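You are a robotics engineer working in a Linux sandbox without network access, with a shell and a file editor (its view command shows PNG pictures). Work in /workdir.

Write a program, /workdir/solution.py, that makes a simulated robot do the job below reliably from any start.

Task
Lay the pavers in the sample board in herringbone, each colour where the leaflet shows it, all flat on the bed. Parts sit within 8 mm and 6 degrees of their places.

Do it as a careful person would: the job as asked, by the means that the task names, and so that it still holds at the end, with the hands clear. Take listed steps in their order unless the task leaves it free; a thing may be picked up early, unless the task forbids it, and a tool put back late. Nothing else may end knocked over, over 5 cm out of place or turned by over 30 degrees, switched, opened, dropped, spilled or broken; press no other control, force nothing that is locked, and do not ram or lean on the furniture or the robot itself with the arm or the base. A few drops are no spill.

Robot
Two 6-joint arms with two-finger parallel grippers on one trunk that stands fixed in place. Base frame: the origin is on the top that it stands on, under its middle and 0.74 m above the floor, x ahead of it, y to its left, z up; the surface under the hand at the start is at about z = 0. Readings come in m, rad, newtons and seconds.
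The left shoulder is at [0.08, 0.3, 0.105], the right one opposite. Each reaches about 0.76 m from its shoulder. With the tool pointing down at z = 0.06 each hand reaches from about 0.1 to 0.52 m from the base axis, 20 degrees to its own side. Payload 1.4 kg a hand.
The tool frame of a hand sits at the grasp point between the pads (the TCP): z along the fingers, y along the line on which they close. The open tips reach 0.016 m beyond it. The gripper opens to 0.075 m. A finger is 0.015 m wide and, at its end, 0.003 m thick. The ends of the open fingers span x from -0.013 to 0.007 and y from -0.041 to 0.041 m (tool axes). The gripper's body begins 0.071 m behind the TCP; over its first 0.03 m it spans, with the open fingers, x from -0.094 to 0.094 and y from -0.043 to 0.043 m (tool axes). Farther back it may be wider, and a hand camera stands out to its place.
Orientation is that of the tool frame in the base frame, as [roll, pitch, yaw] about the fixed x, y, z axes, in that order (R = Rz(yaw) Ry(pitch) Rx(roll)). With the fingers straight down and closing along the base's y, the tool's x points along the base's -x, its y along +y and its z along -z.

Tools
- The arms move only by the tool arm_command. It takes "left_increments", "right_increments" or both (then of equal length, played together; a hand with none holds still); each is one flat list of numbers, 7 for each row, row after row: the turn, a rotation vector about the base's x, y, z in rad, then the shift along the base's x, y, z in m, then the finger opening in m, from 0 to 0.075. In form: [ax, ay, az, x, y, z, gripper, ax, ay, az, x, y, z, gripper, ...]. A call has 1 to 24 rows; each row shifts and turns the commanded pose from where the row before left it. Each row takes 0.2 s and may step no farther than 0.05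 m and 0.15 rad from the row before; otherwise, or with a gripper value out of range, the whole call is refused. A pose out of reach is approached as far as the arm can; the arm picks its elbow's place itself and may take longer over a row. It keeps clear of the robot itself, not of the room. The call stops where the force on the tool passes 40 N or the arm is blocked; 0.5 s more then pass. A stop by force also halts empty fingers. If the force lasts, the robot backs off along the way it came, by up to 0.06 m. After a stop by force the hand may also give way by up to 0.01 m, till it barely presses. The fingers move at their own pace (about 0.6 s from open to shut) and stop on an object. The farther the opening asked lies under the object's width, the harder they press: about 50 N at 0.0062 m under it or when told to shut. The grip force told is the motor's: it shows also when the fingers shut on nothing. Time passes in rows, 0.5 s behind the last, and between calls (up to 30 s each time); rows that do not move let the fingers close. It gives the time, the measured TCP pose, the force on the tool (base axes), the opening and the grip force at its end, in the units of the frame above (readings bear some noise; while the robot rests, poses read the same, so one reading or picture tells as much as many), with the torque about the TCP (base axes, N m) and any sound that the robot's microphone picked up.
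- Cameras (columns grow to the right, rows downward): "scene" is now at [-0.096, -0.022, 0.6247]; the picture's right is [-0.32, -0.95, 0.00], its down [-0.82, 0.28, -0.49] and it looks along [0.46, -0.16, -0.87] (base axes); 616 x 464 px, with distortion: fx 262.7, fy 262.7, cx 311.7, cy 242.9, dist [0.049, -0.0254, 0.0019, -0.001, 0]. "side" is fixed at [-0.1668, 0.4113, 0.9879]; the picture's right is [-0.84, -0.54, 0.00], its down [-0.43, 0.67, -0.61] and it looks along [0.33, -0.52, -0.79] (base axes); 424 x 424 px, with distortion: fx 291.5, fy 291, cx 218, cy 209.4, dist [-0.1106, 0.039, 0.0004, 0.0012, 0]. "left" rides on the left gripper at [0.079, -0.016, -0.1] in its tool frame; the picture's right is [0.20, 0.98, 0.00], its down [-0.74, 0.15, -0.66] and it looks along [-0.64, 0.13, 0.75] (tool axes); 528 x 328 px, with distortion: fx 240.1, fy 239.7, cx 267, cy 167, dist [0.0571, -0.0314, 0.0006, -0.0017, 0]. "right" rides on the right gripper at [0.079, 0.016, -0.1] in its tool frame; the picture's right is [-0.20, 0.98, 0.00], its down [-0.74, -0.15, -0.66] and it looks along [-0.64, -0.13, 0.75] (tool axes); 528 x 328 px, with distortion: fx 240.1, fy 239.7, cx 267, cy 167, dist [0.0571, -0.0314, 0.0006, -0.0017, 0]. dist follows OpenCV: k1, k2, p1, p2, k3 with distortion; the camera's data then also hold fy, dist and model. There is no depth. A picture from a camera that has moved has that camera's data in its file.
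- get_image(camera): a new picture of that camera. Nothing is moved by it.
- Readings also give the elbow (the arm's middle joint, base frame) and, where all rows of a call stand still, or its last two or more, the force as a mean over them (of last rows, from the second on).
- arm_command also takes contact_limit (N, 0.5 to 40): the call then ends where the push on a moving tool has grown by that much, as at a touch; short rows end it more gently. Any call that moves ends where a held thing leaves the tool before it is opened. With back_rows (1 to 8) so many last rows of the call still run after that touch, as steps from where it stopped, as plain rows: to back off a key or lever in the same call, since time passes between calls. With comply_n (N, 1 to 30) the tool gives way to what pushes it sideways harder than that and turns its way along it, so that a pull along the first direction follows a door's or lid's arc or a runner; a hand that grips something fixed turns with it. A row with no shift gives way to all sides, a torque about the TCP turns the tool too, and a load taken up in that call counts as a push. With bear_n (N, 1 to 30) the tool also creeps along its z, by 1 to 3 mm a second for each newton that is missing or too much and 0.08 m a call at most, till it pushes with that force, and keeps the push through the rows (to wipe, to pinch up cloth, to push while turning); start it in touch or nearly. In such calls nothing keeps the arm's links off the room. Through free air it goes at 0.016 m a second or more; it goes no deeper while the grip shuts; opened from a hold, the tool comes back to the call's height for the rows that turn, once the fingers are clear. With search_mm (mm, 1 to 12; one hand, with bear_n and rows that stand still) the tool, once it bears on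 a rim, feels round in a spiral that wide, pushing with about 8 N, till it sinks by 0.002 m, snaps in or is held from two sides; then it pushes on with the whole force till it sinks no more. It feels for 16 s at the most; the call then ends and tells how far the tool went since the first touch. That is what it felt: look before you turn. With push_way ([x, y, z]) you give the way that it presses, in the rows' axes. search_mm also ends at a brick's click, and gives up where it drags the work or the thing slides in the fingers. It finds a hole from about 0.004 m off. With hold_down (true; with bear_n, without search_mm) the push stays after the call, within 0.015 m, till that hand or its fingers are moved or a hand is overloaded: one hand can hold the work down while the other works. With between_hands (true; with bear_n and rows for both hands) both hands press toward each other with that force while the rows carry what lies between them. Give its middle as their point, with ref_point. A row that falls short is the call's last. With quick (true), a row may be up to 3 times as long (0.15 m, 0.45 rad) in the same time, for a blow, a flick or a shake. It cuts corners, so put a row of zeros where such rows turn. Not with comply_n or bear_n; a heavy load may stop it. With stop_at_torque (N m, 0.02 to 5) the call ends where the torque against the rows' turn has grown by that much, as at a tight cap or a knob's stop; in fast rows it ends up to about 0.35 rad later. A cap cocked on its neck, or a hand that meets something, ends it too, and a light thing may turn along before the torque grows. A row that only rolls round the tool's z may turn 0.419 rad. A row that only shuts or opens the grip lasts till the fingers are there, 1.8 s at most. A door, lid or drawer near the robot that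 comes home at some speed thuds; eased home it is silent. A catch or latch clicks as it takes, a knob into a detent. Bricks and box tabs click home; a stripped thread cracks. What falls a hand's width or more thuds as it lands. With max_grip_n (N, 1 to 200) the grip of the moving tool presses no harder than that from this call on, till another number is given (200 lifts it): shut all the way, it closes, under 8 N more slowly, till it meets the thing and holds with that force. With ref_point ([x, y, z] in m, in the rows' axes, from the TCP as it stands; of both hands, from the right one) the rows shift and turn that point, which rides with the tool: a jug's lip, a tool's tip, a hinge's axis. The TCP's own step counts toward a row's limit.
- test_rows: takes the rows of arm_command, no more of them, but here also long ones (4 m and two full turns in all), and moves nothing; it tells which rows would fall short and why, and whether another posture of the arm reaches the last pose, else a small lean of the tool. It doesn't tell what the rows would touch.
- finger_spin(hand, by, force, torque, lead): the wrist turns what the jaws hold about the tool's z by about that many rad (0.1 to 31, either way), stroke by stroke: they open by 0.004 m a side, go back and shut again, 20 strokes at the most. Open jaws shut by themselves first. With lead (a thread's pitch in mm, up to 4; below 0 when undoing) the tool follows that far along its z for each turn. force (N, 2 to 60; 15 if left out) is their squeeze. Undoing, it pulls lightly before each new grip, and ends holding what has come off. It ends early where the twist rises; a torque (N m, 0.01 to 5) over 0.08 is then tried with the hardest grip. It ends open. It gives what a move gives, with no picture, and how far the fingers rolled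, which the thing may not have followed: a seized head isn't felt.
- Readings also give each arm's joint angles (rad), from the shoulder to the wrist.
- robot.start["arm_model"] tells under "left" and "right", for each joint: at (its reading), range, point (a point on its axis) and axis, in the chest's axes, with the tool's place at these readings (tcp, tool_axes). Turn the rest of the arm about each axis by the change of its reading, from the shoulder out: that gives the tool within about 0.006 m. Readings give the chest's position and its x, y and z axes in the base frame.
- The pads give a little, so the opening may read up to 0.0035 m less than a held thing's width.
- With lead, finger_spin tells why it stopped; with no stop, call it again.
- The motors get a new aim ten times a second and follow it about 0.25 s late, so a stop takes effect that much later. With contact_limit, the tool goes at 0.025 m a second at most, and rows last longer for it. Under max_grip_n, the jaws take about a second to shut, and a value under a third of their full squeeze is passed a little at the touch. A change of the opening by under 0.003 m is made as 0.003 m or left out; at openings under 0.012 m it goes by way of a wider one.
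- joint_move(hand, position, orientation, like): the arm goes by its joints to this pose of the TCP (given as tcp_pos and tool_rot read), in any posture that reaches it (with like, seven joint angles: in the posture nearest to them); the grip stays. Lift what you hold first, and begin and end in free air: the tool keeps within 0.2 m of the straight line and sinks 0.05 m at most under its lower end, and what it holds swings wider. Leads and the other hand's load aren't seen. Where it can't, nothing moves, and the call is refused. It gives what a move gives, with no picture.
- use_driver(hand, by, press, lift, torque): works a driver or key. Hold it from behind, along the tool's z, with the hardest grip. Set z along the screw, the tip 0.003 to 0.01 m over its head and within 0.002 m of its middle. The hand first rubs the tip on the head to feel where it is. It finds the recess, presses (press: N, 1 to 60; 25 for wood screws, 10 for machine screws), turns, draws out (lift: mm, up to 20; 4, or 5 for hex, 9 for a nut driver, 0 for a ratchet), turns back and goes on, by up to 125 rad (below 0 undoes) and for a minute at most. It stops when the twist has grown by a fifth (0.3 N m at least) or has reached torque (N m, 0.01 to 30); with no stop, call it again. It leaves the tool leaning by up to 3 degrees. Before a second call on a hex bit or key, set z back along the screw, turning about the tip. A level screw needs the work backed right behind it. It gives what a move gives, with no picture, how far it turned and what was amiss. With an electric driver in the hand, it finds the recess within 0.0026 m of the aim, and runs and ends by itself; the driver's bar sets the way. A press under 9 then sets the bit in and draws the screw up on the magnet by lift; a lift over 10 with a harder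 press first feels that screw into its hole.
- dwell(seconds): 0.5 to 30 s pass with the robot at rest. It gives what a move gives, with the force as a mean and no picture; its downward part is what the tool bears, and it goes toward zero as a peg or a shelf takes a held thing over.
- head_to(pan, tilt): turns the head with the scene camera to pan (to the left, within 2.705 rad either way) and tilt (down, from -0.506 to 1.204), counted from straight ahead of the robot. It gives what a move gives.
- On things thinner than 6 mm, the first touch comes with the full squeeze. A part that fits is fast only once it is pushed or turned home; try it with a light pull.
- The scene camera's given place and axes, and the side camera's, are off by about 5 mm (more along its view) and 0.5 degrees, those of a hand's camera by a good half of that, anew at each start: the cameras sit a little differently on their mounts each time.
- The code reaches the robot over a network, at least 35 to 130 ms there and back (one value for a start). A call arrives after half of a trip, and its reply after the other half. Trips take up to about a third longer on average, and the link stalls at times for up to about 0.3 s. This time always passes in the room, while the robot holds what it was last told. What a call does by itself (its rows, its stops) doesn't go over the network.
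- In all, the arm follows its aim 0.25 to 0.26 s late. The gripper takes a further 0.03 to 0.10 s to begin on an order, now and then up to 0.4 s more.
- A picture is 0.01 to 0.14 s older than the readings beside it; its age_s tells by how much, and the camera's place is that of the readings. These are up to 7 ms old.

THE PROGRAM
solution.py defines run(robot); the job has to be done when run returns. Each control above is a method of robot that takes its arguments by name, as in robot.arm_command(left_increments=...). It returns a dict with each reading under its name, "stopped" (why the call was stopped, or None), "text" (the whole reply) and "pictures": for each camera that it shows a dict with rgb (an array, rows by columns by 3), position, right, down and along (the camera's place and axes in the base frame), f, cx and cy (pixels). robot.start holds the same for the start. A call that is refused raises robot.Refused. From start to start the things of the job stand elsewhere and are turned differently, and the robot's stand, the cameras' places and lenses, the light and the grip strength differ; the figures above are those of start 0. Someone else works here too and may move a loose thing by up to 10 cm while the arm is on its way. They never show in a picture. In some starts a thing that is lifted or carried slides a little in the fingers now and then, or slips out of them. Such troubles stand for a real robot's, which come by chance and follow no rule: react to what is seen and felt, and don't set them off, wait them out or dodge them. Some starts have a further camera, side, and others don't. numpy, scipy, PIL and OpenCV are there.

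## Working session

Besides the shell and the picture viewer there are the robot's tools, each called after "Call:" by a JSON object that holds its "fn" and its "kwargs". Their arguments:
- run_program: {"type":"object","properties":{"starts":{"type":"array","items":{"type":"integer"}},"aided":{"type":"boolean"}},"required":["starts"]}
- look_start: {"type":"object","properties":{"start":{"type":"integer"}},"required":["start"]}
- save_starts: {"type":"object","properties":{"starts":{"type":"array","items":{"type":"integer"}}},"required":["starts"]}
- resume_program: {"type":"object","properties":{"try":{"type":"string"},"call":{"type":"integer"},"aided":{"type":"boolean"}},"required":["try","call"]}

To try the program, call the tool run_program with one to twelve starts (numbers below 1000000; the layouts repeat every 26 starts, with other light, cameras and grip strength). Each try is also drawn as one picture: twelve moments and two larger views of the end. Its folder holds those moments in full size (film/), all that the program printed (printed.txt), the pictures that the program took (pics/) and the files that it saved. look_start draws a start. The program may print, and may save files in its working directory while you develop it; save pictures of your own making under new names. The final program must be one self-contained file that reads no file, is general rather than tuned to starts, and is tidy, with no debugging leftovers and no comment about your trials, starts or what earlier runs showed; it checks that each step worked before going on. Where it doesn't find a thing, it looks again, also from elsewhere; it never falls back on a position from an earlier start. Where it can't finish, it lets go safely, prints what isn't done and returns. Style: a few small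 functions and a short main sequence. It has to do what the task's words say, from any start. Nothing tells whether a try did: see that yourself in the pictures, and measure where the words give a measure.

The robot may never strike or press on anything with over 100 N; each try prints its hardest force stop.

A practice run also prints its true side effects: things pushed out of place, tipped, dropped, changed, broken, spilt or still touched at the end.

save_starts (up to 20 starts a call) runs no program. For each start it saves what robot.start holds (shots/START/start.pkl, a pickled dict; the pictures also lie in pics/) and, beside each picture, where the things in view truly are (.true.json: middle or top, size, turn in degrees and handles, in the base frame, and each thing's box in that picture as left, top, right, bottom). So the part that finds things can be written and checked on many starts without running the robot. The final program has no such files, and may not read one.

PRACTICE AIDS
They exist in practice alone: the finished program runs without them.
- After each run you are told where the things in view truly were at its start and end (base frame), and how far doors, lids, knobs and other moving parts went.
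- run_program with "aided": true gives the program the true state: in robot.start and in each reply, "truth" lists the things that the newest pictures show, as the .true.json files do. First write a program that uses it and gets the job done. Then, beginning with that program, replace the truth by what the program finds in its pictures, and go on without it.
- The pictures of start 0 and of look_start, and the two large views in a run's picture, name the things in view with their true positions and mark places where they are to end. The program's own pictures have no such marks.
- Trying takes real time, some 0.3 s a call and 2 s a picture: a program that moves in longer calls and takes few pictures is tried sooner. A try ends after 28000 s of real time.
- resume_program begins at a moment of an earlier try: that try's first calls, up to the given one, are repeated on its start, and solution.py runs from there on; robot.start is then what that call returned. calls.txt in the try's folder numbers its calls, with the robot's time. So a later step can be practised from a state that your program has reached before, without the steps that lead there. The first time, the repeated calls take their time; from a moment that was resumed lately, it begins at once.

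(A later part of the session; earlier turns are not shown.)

```bash
cd /workdir && cat src/e_plan.py src/f_steps.py src/z_debug.py; cat dev/mk.sh dev/lib.py dev/u3.py
```

```text
# ---------------------------------------------------------------- planning

GRIP_DEPTH, HOVER = 0.010, 0.045
LEANS = np.array([0, 0.15, 0.3, 0.45, 0.6, -0.15, -0.3])  # of the fingers, toward the hand camera
GRASPS = np.array([pose(z=THICK / 2 - GRIP_DEPTH) @ DOWN @ pose(pitch=lean) @ pose(*-TIP) for lean in LEANS])
HAND = np.array([(x, y, -0.085) for x in (-0.095, -0.045, 0.03, 0.1) for y in (-0.045, 0.045)])
FINGER_ROOM = np.array([(x, y, 0) for x in (-0.015, 0.01) for y in (-0.042, -0.03, 0.03, 0.042)])


def turns(kind, place):
    """The poses in which a paver of this kind fills the same place."""
    return np.array([place @ pose(yaw=yaw) for yaw in np.arange(0, 6, np.pi / 2 if kind == "buff" else np.pi)])


def strain(world, arm, tools):
    """A cost for tool poses, near joint limits and tall things; infinite out of reach."""
    joints = np.array([arm.joints_for(pose(z=rise) @ tools) for rise in (0, HOVER)])
    margin = np.minimum(joints - LOWEST, HIGHEST - joints).min((0, -1))
    hand = HAND @ np.swapaxes(tools[..., :3, :3], -1, -2) + tools[..., None, :3, 3]
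    cost = 3 * np.maximum(0.25 - margin, 0) + 15 * blocked_depth(world, hand).max(-1)
    return np.where(margin > 0.08, cost, np.inf)


def grasp_costs(world, kind, place, others=None):
    """For each arm, lean and turn: the cost of holding a paver at this place among others."""
    places = turns(kind, place)
    costs = np.array([strain(world, arm, places @ GRASPS[:, None]) for arm in world.arms]) + abs(LEANS)[:, None] / 2
    if others:
        costs += [300 * max(0.004 - gap(others, apply(turn, FINGER_ROOM)).min(), 0) for turn in places]
    return costs


def best_carry(source, target):
    """From the grasp costs at two places: cost, arm, lean, turn at the source, turn at the target."""
    total = source.min(2) + target.min(2)
    arm, lean = np.unravel_index(total.argmin(), total.shape)
    return total[arm, lean], arm, lean, source[arm, lean].argmin(), target[arm, lean].argmin()


def free_spots(world, paver, others):
    """Places on the table with room for this paver and the fingers."""
    room = np.array([(x, y, 0) for x in np.linspace(-1, 1, 7) for y in np.linspace(-1, 1, 5)]) * [
        paver.half[0] + 0.015, 0.055, 0]
    spots = np.array([pose(x, y, THICK / 2, yaw=yaw) for x in np.arange(0.1, 0.56, 0.03)
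                      for y in np.arange(-0.6, 0.61, 0.03) for yaw in np.arange(0, 3, np.pi / 4)])
    points = room @ np.swapaxes(spots[:, :3, :3], 1, 2) + spots[:, None, :3, 3]
    return spots[(gap(others, points).min(1) > 0.005) & (blocked_depth(world, points).max(1) < 0.005)]


def plan_carry(world, kind, slot):
    """The cheapest way to bring a paver of this kind to the slot, or else nearer to it.
    Gives the arm, the paver, its turned pose, the grasp, the goal and whether that is the slot."""
    at_slot, options = grasp_costs(world, kind, slot), []
    sources = {paver: grasp_costs(world, kind, paver.place, [t for t in world.scene() if t is not paver])
               for paver in world.loose if paver.kind == kind}
    for paver, at_source in sources.items():
        options.append((*best_carry(at_source, at_slot), paver, slot))
    if sources and min(option[0] for option in options) > at_slot.min() + 1:
        paver = min(sources, key=lambda p: sources[p].min())
        others = [t for t in world.scene() if t is not paver]
        for spot in free_spots(world, paver, others) if sources[paver].min() < np.inf else []:
            at_spot = grasp_costs(world, kind, spot)
            cost, *first = best_carry(sources[paver], at_spot)
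            options.append((cost + best_carry(at_spot, at_slot)[0] + 0.8, *first, paver, spot))
    cost, arm, lean, turn, goal_turn, paver, goal = min(options, key=lambda o: o[0], default=[np.inf] * 7)
    if cost == np.inf:
        return None
    paver.place = turns(kind, paver.place)[turn]
    return world.arms[arm], paver, GRASPS[lean], turns(kind, goal)[goal_turn], goal is slot


def slot_of(step):
    """A step's place in the board's frame."""
    kind, column, row, right, up = step
    return pose((column - 2.5) * PITCH + right / 1000, (1.5 - row) * PITCH + up / 1000, BED + THICK / 2,
                yaw=np.pi / 2 * (kind == "dark"))


def within(world, paver, slot, walls, joint):
    """The slot shifted to keep a joint from these walls, or midway where there is no room for it."""
    middle, half = slot[:2, 3], abs(slot[:2, :3]) @ paver.half
    low, high = np.full(2, -np.inf), np.full(2, np.inf)
    for wall in walls:
        corners = apply(inv(world.board.place), wall)[:, :2]
        before, after = middle - half - corners.max(0), corners.min(0) - middle - half
        apart = np.maximum(before, after)
        axis = apart.argmax()
        if before[axis] > after[axis]:
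            low[axis] = max(low[axis], -before[axis])
        else:
            high[axis] = min(high[axis], after[axis])
    joint = np.minimum(joint, (high - low) / 2)
    return pose(*np.clip(0, low + joint, high - joint)) @ slot


def way_in(world, paver, slot):
    """Where the paver enters between its neighbours and where it is let go, in the board's frame."""
    pavers = [laid.corners() for laid in world.laid]
    rim = [apply(world.board.place, middle + CORNERS * size) for middle, size, _, _ in world.board.boxes[:4]]
    final = within(world, paver, slot, pavers + rim, 0.0008)
    return within(world, paver, final, pavers, 0.0035), final


# ---------------------------------------------------------------- picking and laying

GOOD_FIT = 0.55
HOLD_DOUBT = np.array([0.003, 0.0003, 0.003, 0.005, 0.05, 0.003])  # it can only slide along the pads


def look(world, arm, doubt):
    """Steer by a picture: find the held paver in the hand, and the hand among the things in doubt."""
    view, scene = arm.picture(), world.scene()
    if arm.held:
        arm.held.place = view.place @ arm.hold
        if align(view, scene + [arm.held], {arm.held: HOLD_DOUBT}, (20, 4, 4))[arm.held] > 0.3:
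            arm.hold = inv(view.place) @ arm.held.place
        view.paint(view.usable, arm.held.corners(), 0)
    before = {thing: thing.place for thing in doubt}
    fits = align(view, scene, {view: arm.doubt(), **doubt}, (48, 12, 4, 4) if arm.fix is None else (16, 4, 4))
    if np.median(list(fits.values())) < GOOD_FIT * (1 if len(doubt) == 1 else 0.7):
        for thing, place in before.items():
            thing.place = place
        return None
    arm.learn(view.place)
    return fits


def look_at_board(world, arm, extra=None):
    doubt = {world.board: np.zeros(6), **dict.fromkeys(world.laid, planar(0.0004, 0.004))}
    return look(world, arm, {**doubt, **(extra or {})})


def miss(paver, goal):
    """How far the paver's corners are from those of the goal: sideways and in height."""
    offset = paver.corners() - apply(goal, CORNERS * paver.half)
    return abs(offset[:, :2]).max(), abs(offset[:, 2]).max()


def pick(world, arm, paver, grasp):
    """Grip the paver by its top edge and lift it. False if it is not there or does not come."""
    for other in world.arms:
        if other is not arm:
            other.park()
    arm.grip = OPEN
    arm.travel(pose(z=HOVER + 0.02) @ paver.place @ grasp)
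    if not look(world, arm, {paver: planar(0.01, 0.06)}):
        return False
    for rise, near in ((0.022, 0.004), (0, 0.002)):
        for _ in range(3):
            arm.go(pose(z=rise) @ paver.place @ grasp, 0.008)
            if not look(world, arm, {paver: planar(0.001, 0.02)}):
                arm.lift(HOVER)
                return False
            error = untwist(inv(pose(z=rise) @ paver.place @ grasp) @ arm.place())
            if (abs(error) < [0.004, 0.004, near, 0.04, 0.04, 0.06]).all():
                break
    arm.set_grip(0)
    along, _, depth, _, pitch, _ = untwist(inv(grasp) @ inv(inv(arm.place()) @ paver.place))
    arm.hold = inv(grasp @ pose(along, 0, depth, pitch=pitch))
    arm.lift(HOVER)
    if not arm.holding():
        arm.set_grip(OPEN)
        return False
    world.loose.remove(paver)
    view = arm.picture()
    paver.place = view.place @ arm.hold
    align(view, world.scene() + [paver], {paver: HOLD_DOUBT + spatial(0.001, 0.01)}, (20, 4, 4))
    arm.held, arm.hold = paver, inv(view.place) @ paver.place
    return True


def release(arm):
    """Let go of the paver and lift the hand clear."""
    arm.set_grip(WIDTH + 0.007)
    arm.held = None
    arm.lift(HOVER)
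    arm.set_grip(OPEN)


def set_down(world, arm, spot):
    """Put the held paver on the table. False if it was lost or is not seen to lie there."""
    paver, tool = arm.held, spot @ inv(arm.hold)
    arm.travel(pose(z=HOVER) @ tool)
    for rise in (0.02, 0.005):
        arm.go(pose(z=rise) @ tool, 0.006)
    paver.place = spot
    world.loose.append(paver)
    release(arm)
    return bool(look(world, arm, {paver: planar(0.003, 0.04)}))


def lower_to(world, arm, aim, bottom, pace):
    """Bring the held paver over the aim with its bottom at this height, as far as the fingertips
    stay above the laid pavers. Gives by how much it misses, or None if it is lost or not seen."""
    def goal():
        place = world.board.place @ aim
        place[2, 3] = bottom + THICK / 2
        tips = apply(place @ inv(arm.hold), both_fingers(TIP, WIDTH))
        return pose(z=max(LAID_TOP + 0.0015 - tips[:, 2].min(), 0)) @ place

    arm.go(goal() @ inv(arm.hold), pace)
    if not arm.holding() or not look_at_board(world, arm):
        return None
    arm.held.place = arm.place() @ arm.hold
    return miss(arm.held, goal())


def insert(world, arm, slot):
    """One try at lowering the held paver into its slot. True once it is in, None if it is lost."""
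    for bottom, tries, near in ((0.014, 2, 0.002), (0.004, 5, 0.0008)):
        for _ in range(tries):
            error = lower_to(world, arm, way_in(world, arm.held, slot)[0], LAID_TOP + bottom, 0.003)
            if error is None:
                return None
            if error[0] < near and error[1] < 0.0025:
                break
    entry, final = way_in(world, arm.held, slot)
    for aim, bottom, pace in ((entry, LAID_TOP - 0.005, 0.001), (final, RIM_TOP + 0.002, 0.001), (final, BED + 0.002, 0.001)):
        error = lower_to(world, arm, aim, bottom, pace)
        if error is None:
            return None
        if error[1] > 0.004:
            return False
    return True


def lay(world, arm, slot):
    """Lay the held paver in the slot, given in the board's frame. False if it was lost."""
    paver = arm.held
    arm.travel(pose(z=HOVER) @ world.board.place @ slot @ inv(arm.hold))
    if not arm.holding() or not look_at_board(world, arm):
        return False
    for _ in range(5):
        done = insert(world, arm, slot)
        if done is None:
            return False
        if done:
            break
        arm.lift(0.03)
    else:
        raise GiveUp("a paver does not go into its place")
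    paver.place = pose(*paver.place[:2, 3], BED + THICK / 2, yaw=np.arctan2(paver.place[1, 0], paver.place[0, 0]))
    world.laid.append(paver)
    release(arm)
    look_at_board(world, arm, {paver: planar(0.0015, 0.02)})
    return True


def drag_nearer(world, kind):
    """Hook a fingertip behind a paver that is too far away to grip, and pull it in."""
    pairs = [(arm, paver) for arm in world.arms for paver in world.loose if paver.kind == kind]
    arm, paver = min(pairs, key=lambda pair: norm(pair[1].place[:2, 3] - pair[0].foot[:2, 3]))
    raise GiveUp("drag")


def fill(world, step):
    """Bring a paver of the step's colour into the step's slot."""
    kind = step[0]
    for _ in range(10):
        plan = plan_carry(world, kind, world.board.place @ slot_of(step))
        if plan is None:
            if any(paver.kind == kind for paver in world.loose):
                drag_nearer(world, kind)
        else:
            arm, paver, grasp, goal, to_slot = plan
            if pick(world, arm, paver, grasp):
                if to_slot and lay(world, arm, inv(world.board.place) @ goal):
                    return
                if not to_slot and set_down(world, arm, goal):
                    continue
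                if arm.held:
                    if arm.holding():
                        raise GiveUp("lost sight")
                    arm.held = None
                    arm.lift(0.03)
        survey(world)
    raise GiveUp(f"no {kind} paver could be brought to its place")


def run(robot):
    world = World(robot)
    try:
        survey(world)
        for step in PATTERN:
            fill(world, step)
    except GiveUp as reason:
        print(f"Not done: {reason}; {len(world.laid)} of {len(PATTERN)} pavers are laid.")
    for arm in world.arms:
        arm.park()


# ================= development harness (not part of the final program)
import pickle,time,os,sys,traceback
np.set_printoptions(precision=1,suppress=True,linewidth=200,formatter={'float':lambda v:'%5.1f'%v})
_L=[];_O=[];_S={'n':0,'clock':0,'truth':[],'pic':0};_ev=[]
def _log(*a):
    _O.append('%4d %6.1f '%(_S['n'],_S['clock'])+' '.join(str(x) for x in a))
def _say(*a): _log('!!',*a);_ev.append('%d:'%_S['n']+' '.join(str(x) for x in a))
class _R:
    def __init__(s,r): s.r=r;s.start=r.start;s.Refused=r.Refused;_L.append(('start',{},r.start))
    def __getattr__(s,n):
        def f(**k):
            o=getattr(s.r,n)(**k);_S['n']+=1;_S['clock']=o.get('clock',_S['clock'])
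            if o.get('truth'): _S['truth']=o['truth']
            _L.append((n,k,{a:b for a,b in o.items() if a!='text'}))
            if o.get('stopped'): _say('STOPPED',o['stopped'][:90])
            for a in o:
                if 'reach' in a or 'short' in a or 'sound' in a or 'heard' in a: _say(a,str(o[a])[:80])
            return o
        return f
def _ov(view,scene,things):
    im=view.rgb.astype(np.uint8)[...,::-1].copy();im[view.usable==0]=im[view.usable==0]//4*3+np.uint8([30,0,0])
    im=cv2.resize(im,None,fx=2,fy=2,interpolation=cv2.INTER_CUBIC)
    try:
        for p in visible_edges(view,scene,things)[2]: cv2.circle(im,tuple(np.round(((p+.5)*2-.5)*4).astype(int)),4,(0,255,0),-1,cv2.LINE_AA,2)
    except Exception: pass
    return im
def _u(T): e=untwist(T);return np.r_[e[:3]*1e3,np.degrees(e[3:])]
_align=align
def align(view,scene,doubt,*a,**k):
    import copy
    p0={m:m.place for m in doubt};idx={id(t):i for i,t in enumerate(scene)}
    r=_align(view,scene,doubt,*a,**k)
    if not np.allclose(view.mount,np.eye(4)):
        th=list(r);_log('  align','cam' if view in doubt else 'held',_u(inv(p0[view if view in doubt else th[0]])@(view if view in doubt else th[0]).place),' '.join('%.2f'%x for x in r.values()))
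        cv2.imwrite('ov%04d%s.jpg'%(_S['n'],'c' if view in doubt else 'h'),_ov(view,scene,th),[1,80])
        _A.append(dict(n=_S['n'],mount=view.mount,place=p0.get(view,view.place),after=view.place,usable=np.packbits(view.usable),scene=[(t.kind,p0.get(t,t.place),doubt.get(t),t.place) for t in scene],cam=doubt.get(view),args=a))
    return r
_A=[]
def _wrap(name,pre=None,post=None,owner=None):
    g=globals();f=getattr(owner,name,None) if owner else g.get(name)
    if f is None: return
    def w(*a,**k):
        if pre: pre(*a,**k)
        r=f(*a,**k)
        if post: post(r,*a,**k)
        return r
    setattr(owner,name,w) if owner else g.__setitem__(name,w)
def _desc(t): return '%s(%.3f,%.3f,%.3f,%.0f)'%(t.kind,*t.place[:3,3],np.degrees(np.arctan2(t.place[1,0],t.place[0,0])))
def _post_survey(r,w,*a,**k):
    _say('survey',len(w.loose),'+',len(w.laid));_log(*[_desc(t) for t in w.scene() if t not in w.laid]);cv2.imwrite('clear%04d.png'%_S['n'],np.uint8(w.clear*255)[::-1,::-1])
_wrap('survey',post=_post_survey)
_wrap('fill',pre=lambda w,s:_log('==== FILL',len(w.laid)+1,s))
def _pre_pick(w,arm,p,g,*a): _log('pick',arm.side,_desc(p),'lean %.2f'%np.arcsin(g[0,2]*-1),'q',np.degrees(arm.joints_for(p.place@g)))
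_wrap('pick',pre=_pre_pick,post=lambda r,w,arm,*a:_log('picked hold',_u(inv(arm.hold)@pose(*TIP)@inv(DOWN)),'tips',np.median(arm.tip_shifts,0)*1e3 if arm.tip_shifts else None,'bias',np.degrees(arm.bias[:6]),arm.bias[6:]*1e3) if r else _say('pick failed'))
_wrap('set_down',post=lambda r,*a:_say('relay',r))
_wrap('drag_nearer',pre=lambda *a:_say('drag'))
def _post_lower(r,w,arm,aim,bottom,*a,**k):
    if r is None: return _say('lower: lost',arm.opening)
    e=_u(inv(w.board.place)@arm.held.place@inv(aim)@pose(*aim[:3,3]));e[:2]-=aim[:2,3]*1e3;e[2]-=THICK/2*1e3
    _log('lower %.0f'%(bottom*1e3),'err',e,'miss %.1f %.1f'%(r[0]*1e3,r[1]*1e3),'lag',(arm.command-arm.joints)*1e3)
_wrap('lower_to',post=_post_lower)
_wrap('insert',post=lambda r,*a:None if r else _say('insert',r))
def _nom(i): k,c,r=PATTERN[i][:3];return slot_of((k,c,r,0,0))
def _laid(w):
    out=[]
    for i,p in enumerate(w.laid):
        M=inv(w.board.place)@p.place;d=(M[:2,3]-_nom(i)[:2,3])*1e3;y=(np.degrees(np.arctan2(M[1,0],M[0,0]))+45)%90-45;out.append('%.1f,%.1f,%.1f'%(*d,y))
    return ' | '.join(out)
_wrap('lay',post=lambda r,w,*a:_log('laid',r,_laid(w)))
_run=run
def run(robot):
    t0=time.process_time()
    try: _run(_R(robot))
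    except Exception: _say('CRASH',traceback.format_exc()[-900:])
    finally:
        open('trace.txt','w').write('\n'.join(_O)+'\n')
        for n,k,o in _L[1:]:
            if 'pictures' in o: o['pictures']={c:dict(p) for c,p in o['pictures'].items()}
        pickle.dump(_L,open('log.pkl','wb'));pickle.dump(_A,open('align.pkl','wb'))
        print('cpu %.0f;'%(time.process_time()-t0),'; '.join(_ev)[:1500])
#!/bin/bash
cd /workdir; cat src/[a-y]_*.py > solution.py; [ "$1" = clean ] || cat src/z_debug.py >> solution.py; python -m py_compile solution.py && wc -l solution.py
import sys,pickle,glob,time;sys.path.insert(0,'/workdir/dev')
for _f in sorted(glob.glob('/workdir/src/[a-y]_*.py')): exec(compile(open(_f).read(),_f,'exec'))
from mont import mont
from truth import truth,start
np.set_printoptions(precision=1,suppress=True,linewidth=200,formatter={'float':lambda v:'%5.1f'%v})
def overlay(view,scene,things=None,scale=2,mask=False):
    im=view.rgb.astype(np.uint8)[...,::-1].copy()
    if mask: im[view.usable==0]=im[view.usable==0]//2+np.uint8([60,0,0])
    im=cv2.resize(im,None,fx=scale,fy=scale,interpolation=cv2.INTER_CUBIC)
    if scene:
      for p in visible_edges(view,scene,things or scene)[2]: cv2.circle(im,tuple(np.round(((p+.5)*scale-.5)*4).astype(int)),4,(0,255,0),-1,cv2.LINE_AA,2)
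    return im
def true_board(T):
    t=[t for t in T if t['name']=='sample board'][0];return pose(*t['centre'][:2],yaw=np.radians(t['yaw']))@pose(y=-.0165)
exec(open('dev/lib.py').read())
class R: pass
ims=[]
for s in(11,9,23):
    L=pickle.load(open(f'runs/006_start{s}/log.pkl','rb'));r=R();r.start=L[0][2];w=World(r);w.board=new_board(true_board(truth(s)));arm=w.arms[1];k=0
    for n,kw,o in L[1:]:
        if n=='arm_command': arm.read(o)
        if n=='get_image' and k<14:
            k+=1;r.get_image=lambda camera:o;arm.fix=None;p0=arm.place();t0=time.time();f=look_at_board(w,arm);e=untwist(inv(p0)@arm.place())
            print(s,k,f and '%.2f'%f[w.board],e[:3]*1e3,np.degrees(e[3:]),'%.2fs'%(time.time()-t0))
            if k in(1,5): ims.append(overlay(arm.picture(),[w.board],scale=1,mask=True))
    print(np.degrees(arm.bias[:6]),arm.bias[6:]*1e3,np.median(arm.tip_shifts,0)*1e3,len(arm.tip_shifts))
mont(ims,'/tmp/a.png',3,1)
```

```bash
cd /workdir && dev/mk.sh && cat dev/truth.py dev/mont.py
```

```text
974 solution.py
import json,glob,numpy as np,pickle
def truth(s):
    out=[]
    for f in sorted(glob.glob(f'/workdir/shots/{s}/pics/*.true.json')):
        for t in json.load(open(f))['things']:
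            if not any(t['name']==o['name'] and np.allclose(t['centre'],o['centre'],atol=2e-3) for o in out): out.append(t)
    return out
def start(s): return pickle.load(open(f'/workdir/shots/{s}/start.pkl','rb'))
if __name__=='__main__':
  for s in range(40):
    T=truth(s); d=start(s)
    from collections import Counter
    b=[t for t in T if t['name']=='sample board'][0]
    x=[t for t in T if t['name'].startswith('box')]
    p=d['pictures']['scene']
    print(s,dict(Counter(t['name'][:4] for t in T)),b['centre'],b['size'],b['yaw'],[ (t['centre'][:2]) for t in x],{tuple(t['size']) for t in T if 'paver' in t['name']},list(d['pictures'])[3:],p['position'],p['f'],p['rgb'].shape[:2],d['pictures']['left']['f'],d['pictures']['left']['rgb'].shape[:2])
def true_bodies(s):
    import vis
    T=truth(s);out=[];k=0
    for t in T:
        if t['name']=='sample board': out.append(vis.Body(vis.flat(*t['centre'][:2],0,np.radians(t['yaw']))@vis.flat(0,-.0165,0),vis.board_parts()))
    d=start(s)
    for t in T:
        if 'paver' in t['name']:
            col='buff'
            if 'clay' in t['name']:
                col='dark'
                for ss in (s%26,s%26+26):
                  if ss<40:
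                    for p in start(ss)['pictures'].values():
                        v=vis.View(p);M=vis.flat(*t['centre'],np.radians(t['yaw']))
                        uv=v.project(vis.apply(M,[[a,0,.01] for a in(-.03,0,.03)]))
                        if p['rgb'].shape[0]>400 and (vis.feat(vis.sample(v.rgb,uv[None])[0])[:,1]>.6).any(): col='red'
            out.append(vis.Body(vis.flat(*t['centre'][:2],.0125,np.radians(t['yaw'])),[(np.zeros(3),np.array(t['size'])/2,col)]))
    return out
import cv2,sys,numpy as np
def mont(files,out,cols=3,scale=1.0,labels=None):
    ims=[]
    for i,f in enumerate(files):
        im=cv2.imread(f) if isinstance(f,str) else f.copy()
        im=cv2.resize(im,None,fx=scale,fy=scale,interpolation=cv2.INTER_CUBIC if scale>1 else cv2.INTER_AREA)
        lab=labels[i] if labels else (f[-30:] if isinstance(f,str) else str(i))
        cv2.putText(im,str(lab),(4,16),0,0.5,(0,255,255),1)
        ims.append(im)
    H=max(i.shape[0] for i in ims);W=max(i.shape[1] for i in ims)
    rows=(len(ims)+cols-1)//cols
    M=np.zeros((rows*H,cols*W,3),np.uint8)
    for i,im in enumerate(ims):
        M[(i//cols)*H:(i//cols)*H+im.shape[0],(i%cols)*W:(i%cols)*W+im.shape[1]]=im
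    cv2.imwrite(out,M)
if __name__=='__main__':
    mont(sys.argv[4:],sys.argv[1],int(sys.argv[2]),float(sys.argv[3]))
```

Call:
{"fn": "run_program", "kwargs": {"starts": [19]}}

```text
start 19: the program ran to its end; ended at 184 s after 144 calls; force stops 1, the hardest at 40 N; side effects: paver grey is still touched; picture: runs/008_start19/film.png
truly, at the start (base frame, m): sample board middle [0.386, -0.017, 0.013], turned -89.0 degrees; clay paver middle [0.148, 0.17, 0.013], turned -174.0 degrees; clay paver middle [0.042, -0.12, 0.013], turned 121.0 degrees; clay paver middle [0.292, 0.531, 0.013], turned 179.0 degrees; clay paver middle [0.436, -0.242, 0.013], turned 11.0 degrees; clay paver middle [0.191, 0.38, 0.013], turned -1.0 degrees; clay paver middle [0.272, -0.31, 0.013], turned 29.0 degrees; clay paver middle [0.569, 0.496, 0.013], turned -15.0 degrees; clay paver middle [0.168, -0.431, 0.013], turned 71.0 degrees; clay paver middle [0.594, 0.277, 0.013], turned 14.0 degrees; clay paver middle [0.42, -0.348, 0.013], turned -16.0 degrees; half paver middle [0.181, -0.02, 0.013], turned -81.0 degrees; half paver middle [0.109, 0.03, 0.013], turned 1.0 degrees; half paver middle [0.309, 0.249, 0.013], turned 51.0 degrees; half paver middle [0.488, -0.48, 0.013], turned -152.0 degrees; leaflet middle [0.655, -0.09, 0.133], turned -91.0 degrees
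truly, at the end (base frame, m): sample board middle [0.386, -0.017, 0.013], turned -89.0 degrees; clay paver middle [0.148, 0.17, 0.013], turned -174.0 degrees; clay paver middle [0.042, -0.12, 0.013], turned 121.0 degrees; clay paver middle [0.292, 0.531, 0.013], turned 179.0 degrees; clay paver middle [0.436, -0.242, 0.013], turned 11.0 degrees; clay paver middle [0.191, 0.38, 0.013], turned -1.0 degrees; clay paver middle [0.272, -0.31, 0.013], turned 29.0 degrees; clay paver middle [0.569, 0.496, 0.013], turned -15.0 degrees; clay paver middle [0.168, -0.431, 0.013], turned 71.0 degrees; clay paver middle [0.398, 0.301, 0.361], turned 5.0 degrees; clay paver middle [0.42, -0.348, 0.013], turned -16.0 degrees; half paver middle [0.181, -0.02, 0.013], turned -81.0 degrees; half paver middle [0.411, 0.105, 0.025], turned 91.0 degrees; half paver middle [0.309, 0.249, 0.013], turned 51.0 degrees; half paver middle [0.488, -0.48, 0.013], turned -152.0 degrees
Not done: lost sight; 1 of 14 pavers are laid.
cpu 14; 22:survey 14 + 0; 51:insert False; 76:STOPPED stopped in row 6 (left hand): the force on the tool passed its limit at 40 N (the readings; 107:insert False; 119:insert False; 131:insert False; 143:lower: lost 0.0492; 143:insert None
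```

```bash
cd /workdir/runs/008_start19 && ls | head -100 && cat trace.txt | cut -c1-220
```

```text
align.pkl
calls.txt
clear0022.png
film
film.png
log.pkl
ov0025c.jpg
ov0027c.jpg
ov0029c.jpg
ov0033h.jpg
ov0035c.jpg
ov0035h.jpg
ov0037c.jpg
ov0037h.jpg
ov0039c.jpg
ov0039h.jpg
ov0041c.jpg
ov0041h.jpg
ov0043c.jpg
ov0043h.jpg
ov0045c.jpg
ov0045h.jpg
ov0047c.jpg
ov0047h.jpg
ov0049c.jpg
ov0049h.jpg
ov0051c.jpg
ov0051h.jpg
ov0055c.jpg
ov0055h.jpg
ov0057c.jpg
ov0057h.jpg
ov0059c.jpg
ov0059h.jpg
ov0061c.jpg
ov0061h.jpg
ov0063c.jpg
ov0063h.jpg
ov0065c.jpg
ov0065h.jpg
ov0070c.jpg
ov0073c.jpg
ov0075c.jpg
ov0077c.jpg
ov0079c.jpg
ov0081c.jpg
ov0083c.jpg
ov0085c.jpg
ov0089h.jpg
ov0091c.jpg
ov0091h.jpg
ov0093c.jpg
ov0093h.jpg
ov0095c.jpg
ov0095h.jpg
ov0097c.jpg
ov0097h.jpg
ov0099c.jpg
ov0099h.jpg
ov0101c.jpg
ov0101h.jpg
ov0103c.jpg
ov0103h.jpg
ov0105c.jpg
ov0105h.jpg
ov0107c.jpg
ov0107h.jpg
ov0111c.jpg
ov0111h.jpg
ov0113c.jpg
ov0113h.jpg
ov0115c.jpg
ov0115h.jpg
ov0117c.jpg
ov0117h.jpg
ov0119c.jpg
ov0119h.jpg
ov0123c.jpg
ov0123h.jpg
ov0125c.jpg
ov0125h.jpg
ov0127c.jpg
ov0127h.jpg
ov0129c.jpg
ov0129h.jpg
ov0131c.jpg
ov0131h.jpg
ov0135c.jpg
ov0135h.jpg
ov0137c.jpg
ov0137h.jpg
ov0139c.jpg
ov0139h.jpg
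ov0141c.jpg
ov0141h.jpg
ov0143c.jpg
ov0143h.jpg
pics
printed.txt
solution.py
  22   37.7 !! survey 14 + 0
  22   37.7 board(0.370,-0.019,0.000,-89) red(0.293,0.533,0.013,-2) buff(0.111,0.028,0.013,1) buff(0.182,-0.019,0.013,9) buff(0.311,0.249,0.013,51) red(0.150,0.173,0.013,6) red(0.438,-0.244,0.013,11) red(0.042,-0.123,0.0
  22   37.7 ==== FILL 1 ('buff', 0, 0, -0.5, 0.3)
  22   37.7 pick left buff(0.111,0.028,0.013,-89) lean -0.15 q [-79.9   5.6 120.0  46.0  -1.4  -9.0]
  25   45.4   align cam [  1.7  -1.4   2.0  -1.1   1.5  -1.6] 0.91
  27   47.5   align cam [  0.4  -0.1  -0.2   0.2  -0.0   0.1] 0.91
  29   49.1   align cam [  0.7   0.5  -0.2   0.3  -0.2   0.0] 0.90
  33   53.8   align held [  0.3   0.7  -0.3   0.4   0.2   0.2] 0.88
  33   53.8 picked hold [  0.2  -0.7   3.8  -0.5  -9.0  -0.2] tips [ -1.1   0.6   3.0] bias [  0.4   0.5   0.3   0.4   1.0   1.0] [ -4.6  -2.7   1.1]
  35   59.2   align held [ -1.1  -0.2   0.8   0.0   0.5   0.0] 0.58
  35   59.2   align cam [-25.3   3.6  23.8   0.2   1.7  -2.7] 0.90
  37   62.3   align held [  0.6  -0.0  -0.4  -0.0  -0.4   0.0] 0.65
  37   62.3   align cam [ -3.5  -0.0   1.8   0.0   0.4  -0.2] 0.89
  37   62.3 lower 51 err [ -0.4   4.8  45.7  -0.9   0.3   0.3] miss 5.1 5.8 lag [ -7.0 -35.9   9.6 -11.8   9.6 -11.2]
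  39   64.1   align held [  0.5   0.0  -0.4  -0.0  -0.3   0.0] 0.68
  39   64.1   align cam [ -1.4   0.7   1.9   0.0   0.4  -0.1] 0.89
  39   64.1 lower 51 err [ -0.2   2.3  49.0  -0.1  -0.1  -0.0] miss 2.3 2.1 lag [ -6.6 -37.8  13.0 -13.1  10.4  -8.8]
  41   65.7   align held [  0.0  -0.0  -0.1   0.0   0.1   0.0] 0.67
  41   65.7   align cam [ -2.1   0.4   0.3  -0.0   0.2  -0.0] 0.89
  41   65.7 lower 41 err [ -0.6   1.4  40.5  -0.3   0.1   0.3] miss 1.6 0.7 lag [ -5.8 -36.7   9.9 -13.0   8.9   4.0]
  43   67.1   align held [ -0.1   0.0   0.1  -0.0   0.1   0.0] 0.66
  43   67.1   align cam [ -1.0  -0.1   0.8  -0.0   0.2   0.1] 0.89
  43   67.1 lower 41 err [ -0.5   0.7  40.5  -0.2   0.1   0.1] miss 0.8 0.7 lag [ -4.8 -32.8   3.8  -9.3   4.5   0.7]
  45   68.4   align held [ -0.0  -0.0   0.1  -0.0  -0.0   0.0] 0.65
  45   68.4   align cam [ -0.5   0.1   0.7   0.0   0.2  -0.0] 0.89
  45   68.4 lower 41 err [ -0.5   1.3  40.3  -0.2   0.1   0.2] miss 1.4 0.9 lag [ -5.8 -37.3  10.2 -13.4   2.6  -0.5]
  47   69.7   align held [  0.2  -0.0  -0.0  -0.0  -0.3   0.0] 0.68
  47   69.7   align cam [ -0.5   0.6   0.3  -0.0   0.1  -0.1] 0.89
  47   69.7 lower 41 err [ -0.3   1.6  41.7   0.5  -0.2   0.1] miss 1.8 1.0 lag [ -6.6 -33.7   8.1  -8.3   3.6   0.1]
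  49   70.9   align held [  0.1   0.0   0.1  -0.0  -0.3   0.0] 0.64
  49   70.9   align cam [ -0.5   0.1  -0.2  -0.1   0.1  -0.1] 0.89
  49   70.9 lower 41 err [  1.2   1.2  41.4   0.6  -0.2  -0.0] miss 1.4 0.8 lag [ -4.4   0.2 -16.0  13.5   2.9   0.2]
  51   74.0   align held [ -0.3  -0.0   0.0   0.1   0.6  -0.0] 0.63
  51   74.0   align cam [ -1.5   0.3  -0.9   0.0   0.0  -0.0] 0.90
  51   74.0 lower 32 err [  0.0  -1.7  35.7  -0.7   0.1  -0.1] miss 1.9 4.0 lag [ -0.9   9.4  -1.7  -5.2 -13.0  -1.4]
  51   74.0 !! insert False
  55   79.0   align held [  0.2   0.1  -0.1   0.0  -0.2   0.0] 0.69
  55   79.0   align cam [  2.0  -0.8   2.3  -0.1   0.2   0.1] 0.90
  55   79.0 lower 51 err [  1.3  -0.6  49.1  -0.2   0.1  -0.1] miss 1.4 2.0 lag [ -4.5 -34.2  12.9 -16.1   8.0   1.0]
  57   80.7   align held [ -0.1   0.0   0.3  -0.1  -0.2   0.0] 0.67
  57   80.7   align cam [ -0.0  -1.4   0.0  -0.0   0.0   0.1] 0.90
  57   80.7 lower 41 err [  1.0   0.7  42.0   0.3  -0.1   0.0] miss 1.0 1.2 lag [  3.7 -33.7  14.9 -16.5   8.3   0.4]
  59   81.9   align held [ -0.1  -0.1  -0.1   0.0   0.5   0.0] 0.67
  59   81.9   align cam [ -0.5  -0.4  -0.5   0.1  -0.0   0.0] 0.89
  59   81.9 lower 41 err [  0.4  -0.3  39.9  -0.5   0.1   0.1] miss 0.5 1.3 lag [  5.2 -33.8   9.1 -12.5   5.6  -2.2]
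  61   84.8   align held [ -0.6  -0.1   0.4   0.1   0.4  -0.0] 0.66
  61   84.8   align cam [ -0.6   0.3  -0.9   0.0   0.0  -0.1] 0.90
  61   84.8 lower 32 err [  0.4  -0.2  33.4  -0.7  -0.1   0.1] miss 0.4 1.7 lag [  4.5 -38.1  16.1 -18.4   9.8  -3.1]
  63   87.2   align held [ -0.1  -0.0   0.2  -0.0  -0.2   0.0] 0.64
  63   87.2   align cam [ -0.3   0.7  -0.5   0.1  -0.0  -0.1] 0.89
  63   87.2 lower 28 err [ -0.8   0.9  28.1   0.3  -0.0   0.2] miss 1.0 0.3 lag [  4.4 -39.8  16.1 -15.9   7.4  -4.6]
  65   89.2   align held [ -0.4  -0.0   0.2   0.0   0.4  -0.0] 0.65
  65   89.2   align cam [ -0.9   0.3  -1.0  -0.0  -0.1  -0.1] 0.90
  65   89.2 lower 14 err [ -1.4   0.6  26.0  -0.1   0.1   0.3] miss 1.5 2.7 lag [  3.0  -4.0  13.2 -15.4   4.6  -6.5]
  70   95.0   align cam [  3.8  -1.6   3.1   0.1   0.4   0.2] 0.87 0.25
  70   95.0 laid True -2.4,2.1,0.4
  70   95.0 ==== FILL 2 ('dark', 0, 1.5, -0.5, 1.3)
  70   95.0 pick left dark(0.596,0.276,0.013,14) lean -0.30 q [ -5.3  43.1  60.5  55.2   5.8  13.4]
  73  101.2   align cam [ -1.3  -3.1 -24.8   0.8  -2.1  -0.2] 0.77
  75  103.7   align cam [ -2.0   0.1  -1.5   0.3  -0.1  -0.1] 0.78
  76  105.5 !! STOPPED stopped in row 6 (left hand): the force on the tool passed its limit at 40 N (the readings
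  77  105.5   align cam [ -0.3   0.5   1.0   0.1  -0.1  -0.1] 0.76
  79  107.6   align cam [ -1.1   1.6   0.5   0.1  -0.2  -0.1] 0.73
  81  109.6   align cam [  0.4   0.2   0.5   0.1   0.1   0.0] 0.73
  83  111.1   align cam [ -0.2   0.0  -1.3   0.1   0.4   0.0] 0.77
  85  112.4   align cam [  0.6   0.3   0.4   0.1   0.2  -0.0] 0.78
  89  118.4   align held [ -0.0   0.7   4.1   0.6  -1.2   0.0] 0.75
  89  118.4 picked hold [  1.0  -0.6   6.8  -0.6 -16.6   0.1] tips [ -1.0   0.6   3.1] bias [  0.3   2.3  -0.4  -1.0   0.5   2.6] [  6.4   6.6   4.6]
  91  123.4   align held [  1.3  -0.1  -6.2  -0.0  -0.8   0.1] 0.82
  91  123.4   align cam [-11.4  -6.1   1.4  -0.4   3.2  -1.5] 0.85 0.00
  93  125.5   align held [  0.0   0.0  -0.1  -0.1   0.1   0.1] 0.85
  93  125.5   align cam [ -2.4   0.5  -0.9  -0.1   0.6  -0.3] 0.87 0.00
  93  125.5 lower 51 err [  0.6   2.3  53.0  -1.0   0.1   1.1] miss 3.0 3.0 lag [ -9.0 -34.2   3.8 -23.8  10.2   9.3]
  95  127.2   align held [  0.0   0.0  -0.0  -0.0  -0.0   0.0] 0.85
  95  127.2   align cam [ -1.7  -0.1  -0.1  -0.1   0.6  -0.2] 0.88 0.00
  95  127.2 lower 51 err [  0.9   1.0  52.3  -0.5  -0.0  -0.0] miss 1.1 1.7 lag [ -6.8 -32.1   4.1 -23.6  10.9  -6.4]
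  97  129.1   align held [ -0.1  -0.0   0.1  -0.0   0.0   0.0] 0.80
  97  129.1   align cam [ -2.0  -0.4  -0.4  -0.1   0.4  -0.2] 0.89 0.00
  97  129.1 lower 41 err [  0.4   1.4  42.3  -0.6  -0.2   0.1] miss 1.6 1.9 lag [ -9.3 -31.3   4.8 -24.5  16.6  -3.1]
  99  130.4   align held [ -0.0   0.0   0.1  -0.0  -0.1   0.0] 0.72
  99  130.4   align cam [ -1.5   0.2  -0.1  -0.0   0.4  -0.2] 0.89 0.00
  99  130.4 lower 41 err [ -1.2   1.8  40.6  -0.3   0.1   0.4] miss 2.0 0.7 lag [-11.5 -31.5   0.9 -20.1  14.6  -3.6]
 101  131.6   align held [  0.0   0.0  -0.1   0.0   0.1   0.0] 0.79
 101  131.6   align cam [ -1.4   0.1   0.1  -0.1   0.3  -0.1] 0.90 0.00
 101  131.6 lower 41 err [  0.7   1.9  41.9  -0.4   0.1   0.1] miss 2.1 1.4 lag [-10.2 -35.2   8.3 -24.1  13.7  -4.0]
 103  132.9   align held [ -0.1   0.0   0.0  -0.0   0.1   0.0] 0.78
 103  132.9   align cam [ -1.4  -0.3   0.2   0.0   0.2  -0.1] 0.90 0.00
 103  132.9 lower 41 err [ -0.3  -0.3  40.2  -0.5   0.1  -0.0] miss 0.5 1.3 lag [ -9.7 -33.5   3.4 -24.6  15.2  -2.0]
 105  135.8   align held [  0.7  -0.1  -0.9  -0.0  -0.4  -0.0] 0.70
 105  135.8   align cam [ -1.7  -0.8  -0.3  -0.3   0.2   0.2] 0.90 0.80
 105  135.8 lower 32 err [  1.2   2.4  33.9   0.3   0.1  -0.2] miss 2.5 2.3 lag [ -9.6 -29.5   6.3 -27.7  16.6  -0.3]
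 107  138.4   align held [ -0.4  -0.0   0.4   0.0   0.2  -0.0] 0.76
 107  138.4   align cam [ -1.5  -0.2   0.3  -0.1   0.0  -0.1] 0.89 0.88
 107  138.4 lower 28 err [  2.2   1.7  32.5   0.5  -0.2  -0.2] miss 2.4 5.1 lag [ -4.2 -17.5   4.9 -22.8  -2.3   2.0]
 107  138.4 !! insert False
 111  143.3   align held [ -0.1   0.1   0.5  -0.1  -0.1  -0.0] 0.82
 111  143.3   align cam [  0.4   0.7   1.5  -0.1   0.5  -0.0] 0.91 0.00
 111  143.3 lower 51 err [  0.5   0.7  52.8  -0.2  -0.4   0.5] miss 1.1 2.2 lag [ -4.7 -31.4   2.7 -23.9  -0.8  10.1]
 113  145.2   align held [ -0.1   0.0  -0.2   0.0   0.3   0.0] 0.81
 113  145.2   align cam [ -1.4  -0.2  -0.0   0.2   0.1  -0.2] 0.91 0.00
 113  145.2 lower 41 err [ -1.1   2.0  43.5  -0.1  -0.2   0.5] miss 2.2 2.7 lag [ -6.6   4.1   4.8 -28.4  10.6 -11.2]
 115  146.7   align held [ -0.2  -0.0   0.2   0.1   0.1   0.0] 0.76
 115  146.7   align cam [ -1.1   0.5   0.1   0.1   0.1  -0.1] 0.91 0.00
 115  146.7 lower 41 err [ -1.6   1.1  39.5  -0.3  -0.1   0.1] miss 1.8 1.8 lag [-11.0   2.9  -0.9 -22.6  12.9  -9.3]
 117  147.9   align held [  0.0   0.0  -0.1  -0.0   0.0   0.0] 0.78
 117  147.9   align cam [ -0.3   0.3   0.8  -0.0   0.1   0.1] 0.91 0.00
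 117  147.9 lower 41 err [  0.3   0.5  39.3  -0.4  -0.2  -0.2] miss 0.7 2.1 lag [-12.9 -30.3  -0.4 -20.4  18.9  11.0]
 119  150.6   align held [ -0.6   0.0   0.6   0.0   0.3  -0.1] 0.73
 119  150.6   align cam [ -1.9  -1.1  -0.3  -0.3  -0.1   0.2] 0.90 0.71
 119  150.6 lower 32 err [  1.3   0.7  36.3  -0.2   0.3  -0.3] miss 1.6 4.6 lag [-10.9 -26.7   6.9 -31.1  18.1  10.8]
 119  150.6 !! insert False
 123  155.8   align held [  0.8  -0.0  -0.4  -0.1  -0.6   0.0] 0.83
 123  155.8   align cam [  0.8  -0.4   1.5   0.0   0.3   0.1] 0.90 0.00
 123  155.8 lower 51 err [  1.5   0.4  52.2   0.2  -0.1  -0.0] miss 1.6 1.4 lag [  2.1 -34.1  11.9 -34.1  -8.9   5.9]
 125  157.7   align held [ -0.1  -0.1   0.2  -0.0  -0.1  -0.0] 0.69
 125  157.7   align cam [ -1.3   0.3  -0.4   0.2  -0.1  -0.2] 0.91 0.00
 125  157.7 lower 41 err [  0.4  -0.2  41.7   0.4  -0.4   0.0] miss 0.5 1.2 lag [  6.6   1.8   3.7 -28.5 -11.4   2.7]
 127  160.8   align held [  0.2  -0.0  -0.8  -0.0   0.3  -0.0] 0.72
 127  160.8   align cam [ -1.6  -0.8  -0.4  -0.2  -0.0   0.2] 0.87 0.71
 127  160.8 lower 32 err [  1.6   2.1  34.3  -0.1  -0.2  -0.1] miss 2.2 2.5 lag [  5.4   7.6   4.8 -28.1  -7.8   0.9]
 129  163.3   align held [ -0.2  -0.0  -0.2  -0.0   1.1   0.0] 0.75
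 129  163.3   align cam [ -0.1  -0.2   0.0  -0.1  -0.0  -0.3] 0.86 0.76
 129  163.3 lower 28 err [  2.8   1.9  29.7  -0.8  -0.3   0.2] miss 3.0 2.6 lag [  6.4   4.6  13.9 -26.8  10.7   1.9]
 131  167.8   align held [ -1.6  -0.1  -0.7   0.1   7.8  -0.1] 0.86
 131  167.8   align cam [ -2.0   0.5  -0.3  -0.3  -0.4  -0.3] 0.70 0.49
 131  167.8 lower 14 err [  4.9   3.9  16.7  -6.8  -0.7  -0.3] miss 5.9 9.1 lag [ -1.6   2.4  20.8 -12.1  18.3 -11.0]
 131  167.8 !! insert False
 135  174.2   align held [  0.2   0.2   0.1  -0.0   0.3   0.0] 0.78
 135  174.2   align cam [  2.7   0.7   3.8  -0.1   0.5   0.3] 0.82 0.00
 135  174.2 lower 51 err [ -1.1  -0.3  49.3  -1.2  -0.3   0.2] miss 1.3 2.9 lag [-10.2 -29.7  10.2 -41.6  20.5   6.7]
 137  175.6   align held [  0.1   0.0  -0.0   0.0   0.0   0.0] 0.81
 137  175.6   align cam [ -0.5  -0.1   1.3   0.0   0.1   0.0] 0.79 0.00
 137  175.6 lower 51 err [  0.0   0.5  50.5  -0.2   0.1  -0.1] miss 0.6 0.7 lag [ -9.0 -29.3  12.6 -46.7  20.2   6.8]
 139  177.5   align held [ -0.3  -0.0   0.1  -0.0   0.1   0.0] 0.77
 139  177.5   align cam [ -1.7   0.4   0.3   0.1  -0.1  -0.1] 0.77 0.00
 139  177.5 lower 41 err [  0.0   1.7  41.6  -0.0  -0.2  -0.0] miss 1.7 0.7 lag [ -8.7   0.3  12.7 -44.9  20.3   8.6]
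 141  178.8   align held [ -0.1   0.0   0.1  -0.1   0.1   0.0] 0.76
 141  178.8   align cam [ -0.6   0.4   0.7   0.1   0.0  -0.1] 0.77 0.00
 141  178.8 lower 41 err [ -0.2   0.9  39.6  -0.2  -0.2  -0.0] miss 1.0 1.6 lag [-10.6  -1.5  10.8 -40.6  24.4  11.7]
 143  180.1   align held [  0.0   0.0  -0.1  -0.0   0.0   0.0] 0.76
 143  180.1   align cam [ -0.9  -0.6   0.6   0.0   0.0  -0.1] 0.74 0.00
 143  180.1 !! lower: lost 0.0492
 143  180.1 !! insert None
 143  180.1 laid False -2.4,0.4,0.3
```

View /workdir/runs/008_start19/film.png

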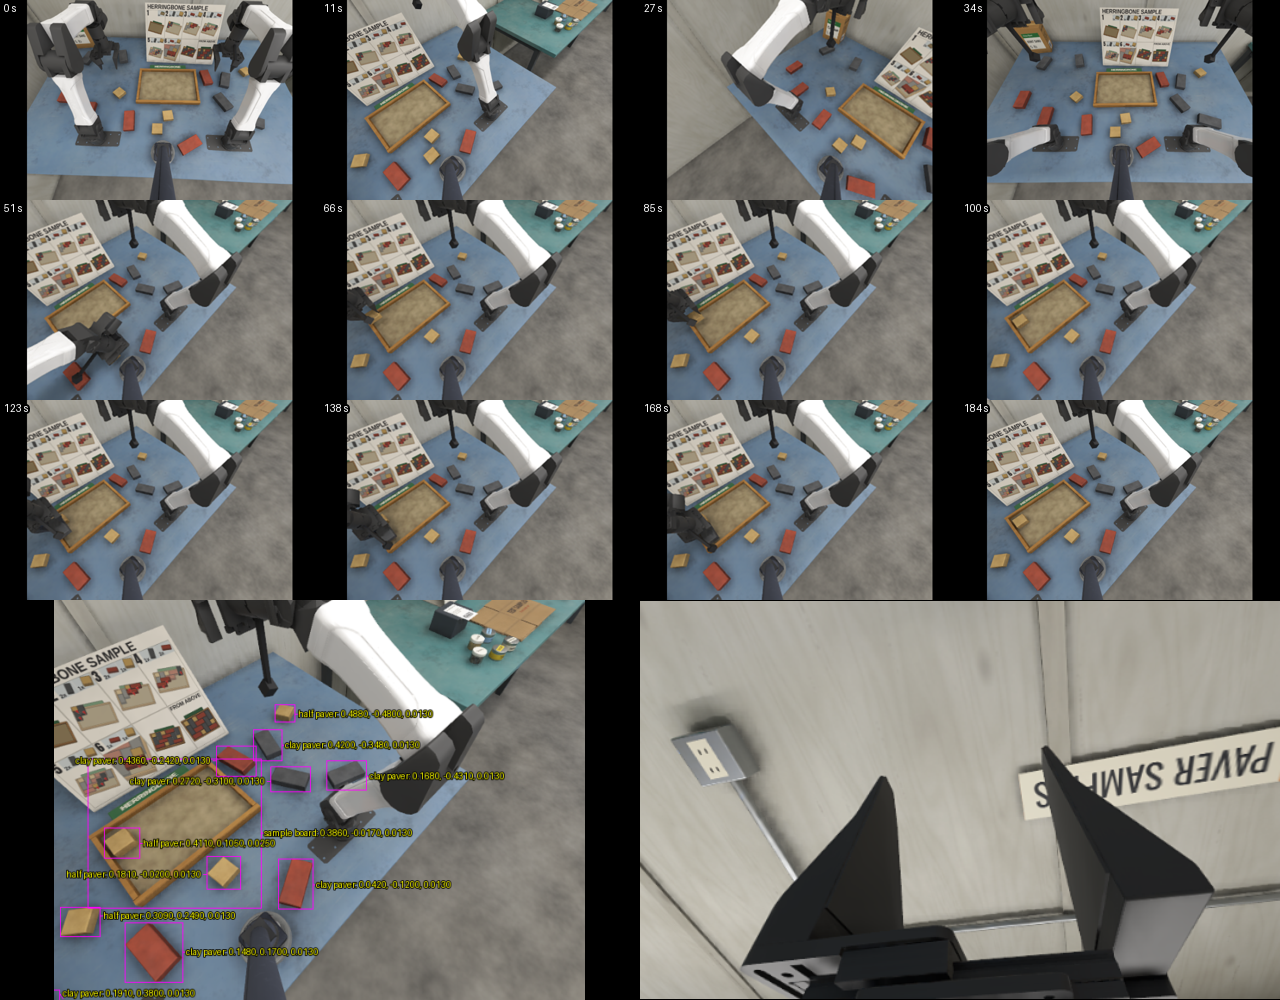

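```bash
cd /workdir/runs/008_start19 && python ../../dev/mont.py /tmp/a.png 2 0.75 ov0029c.jpg ov0035c.jpg ov0035h.jpg ov0065c.jpg ov0070c.jpg ov0075c.jpg
```

```text
(no output)
```

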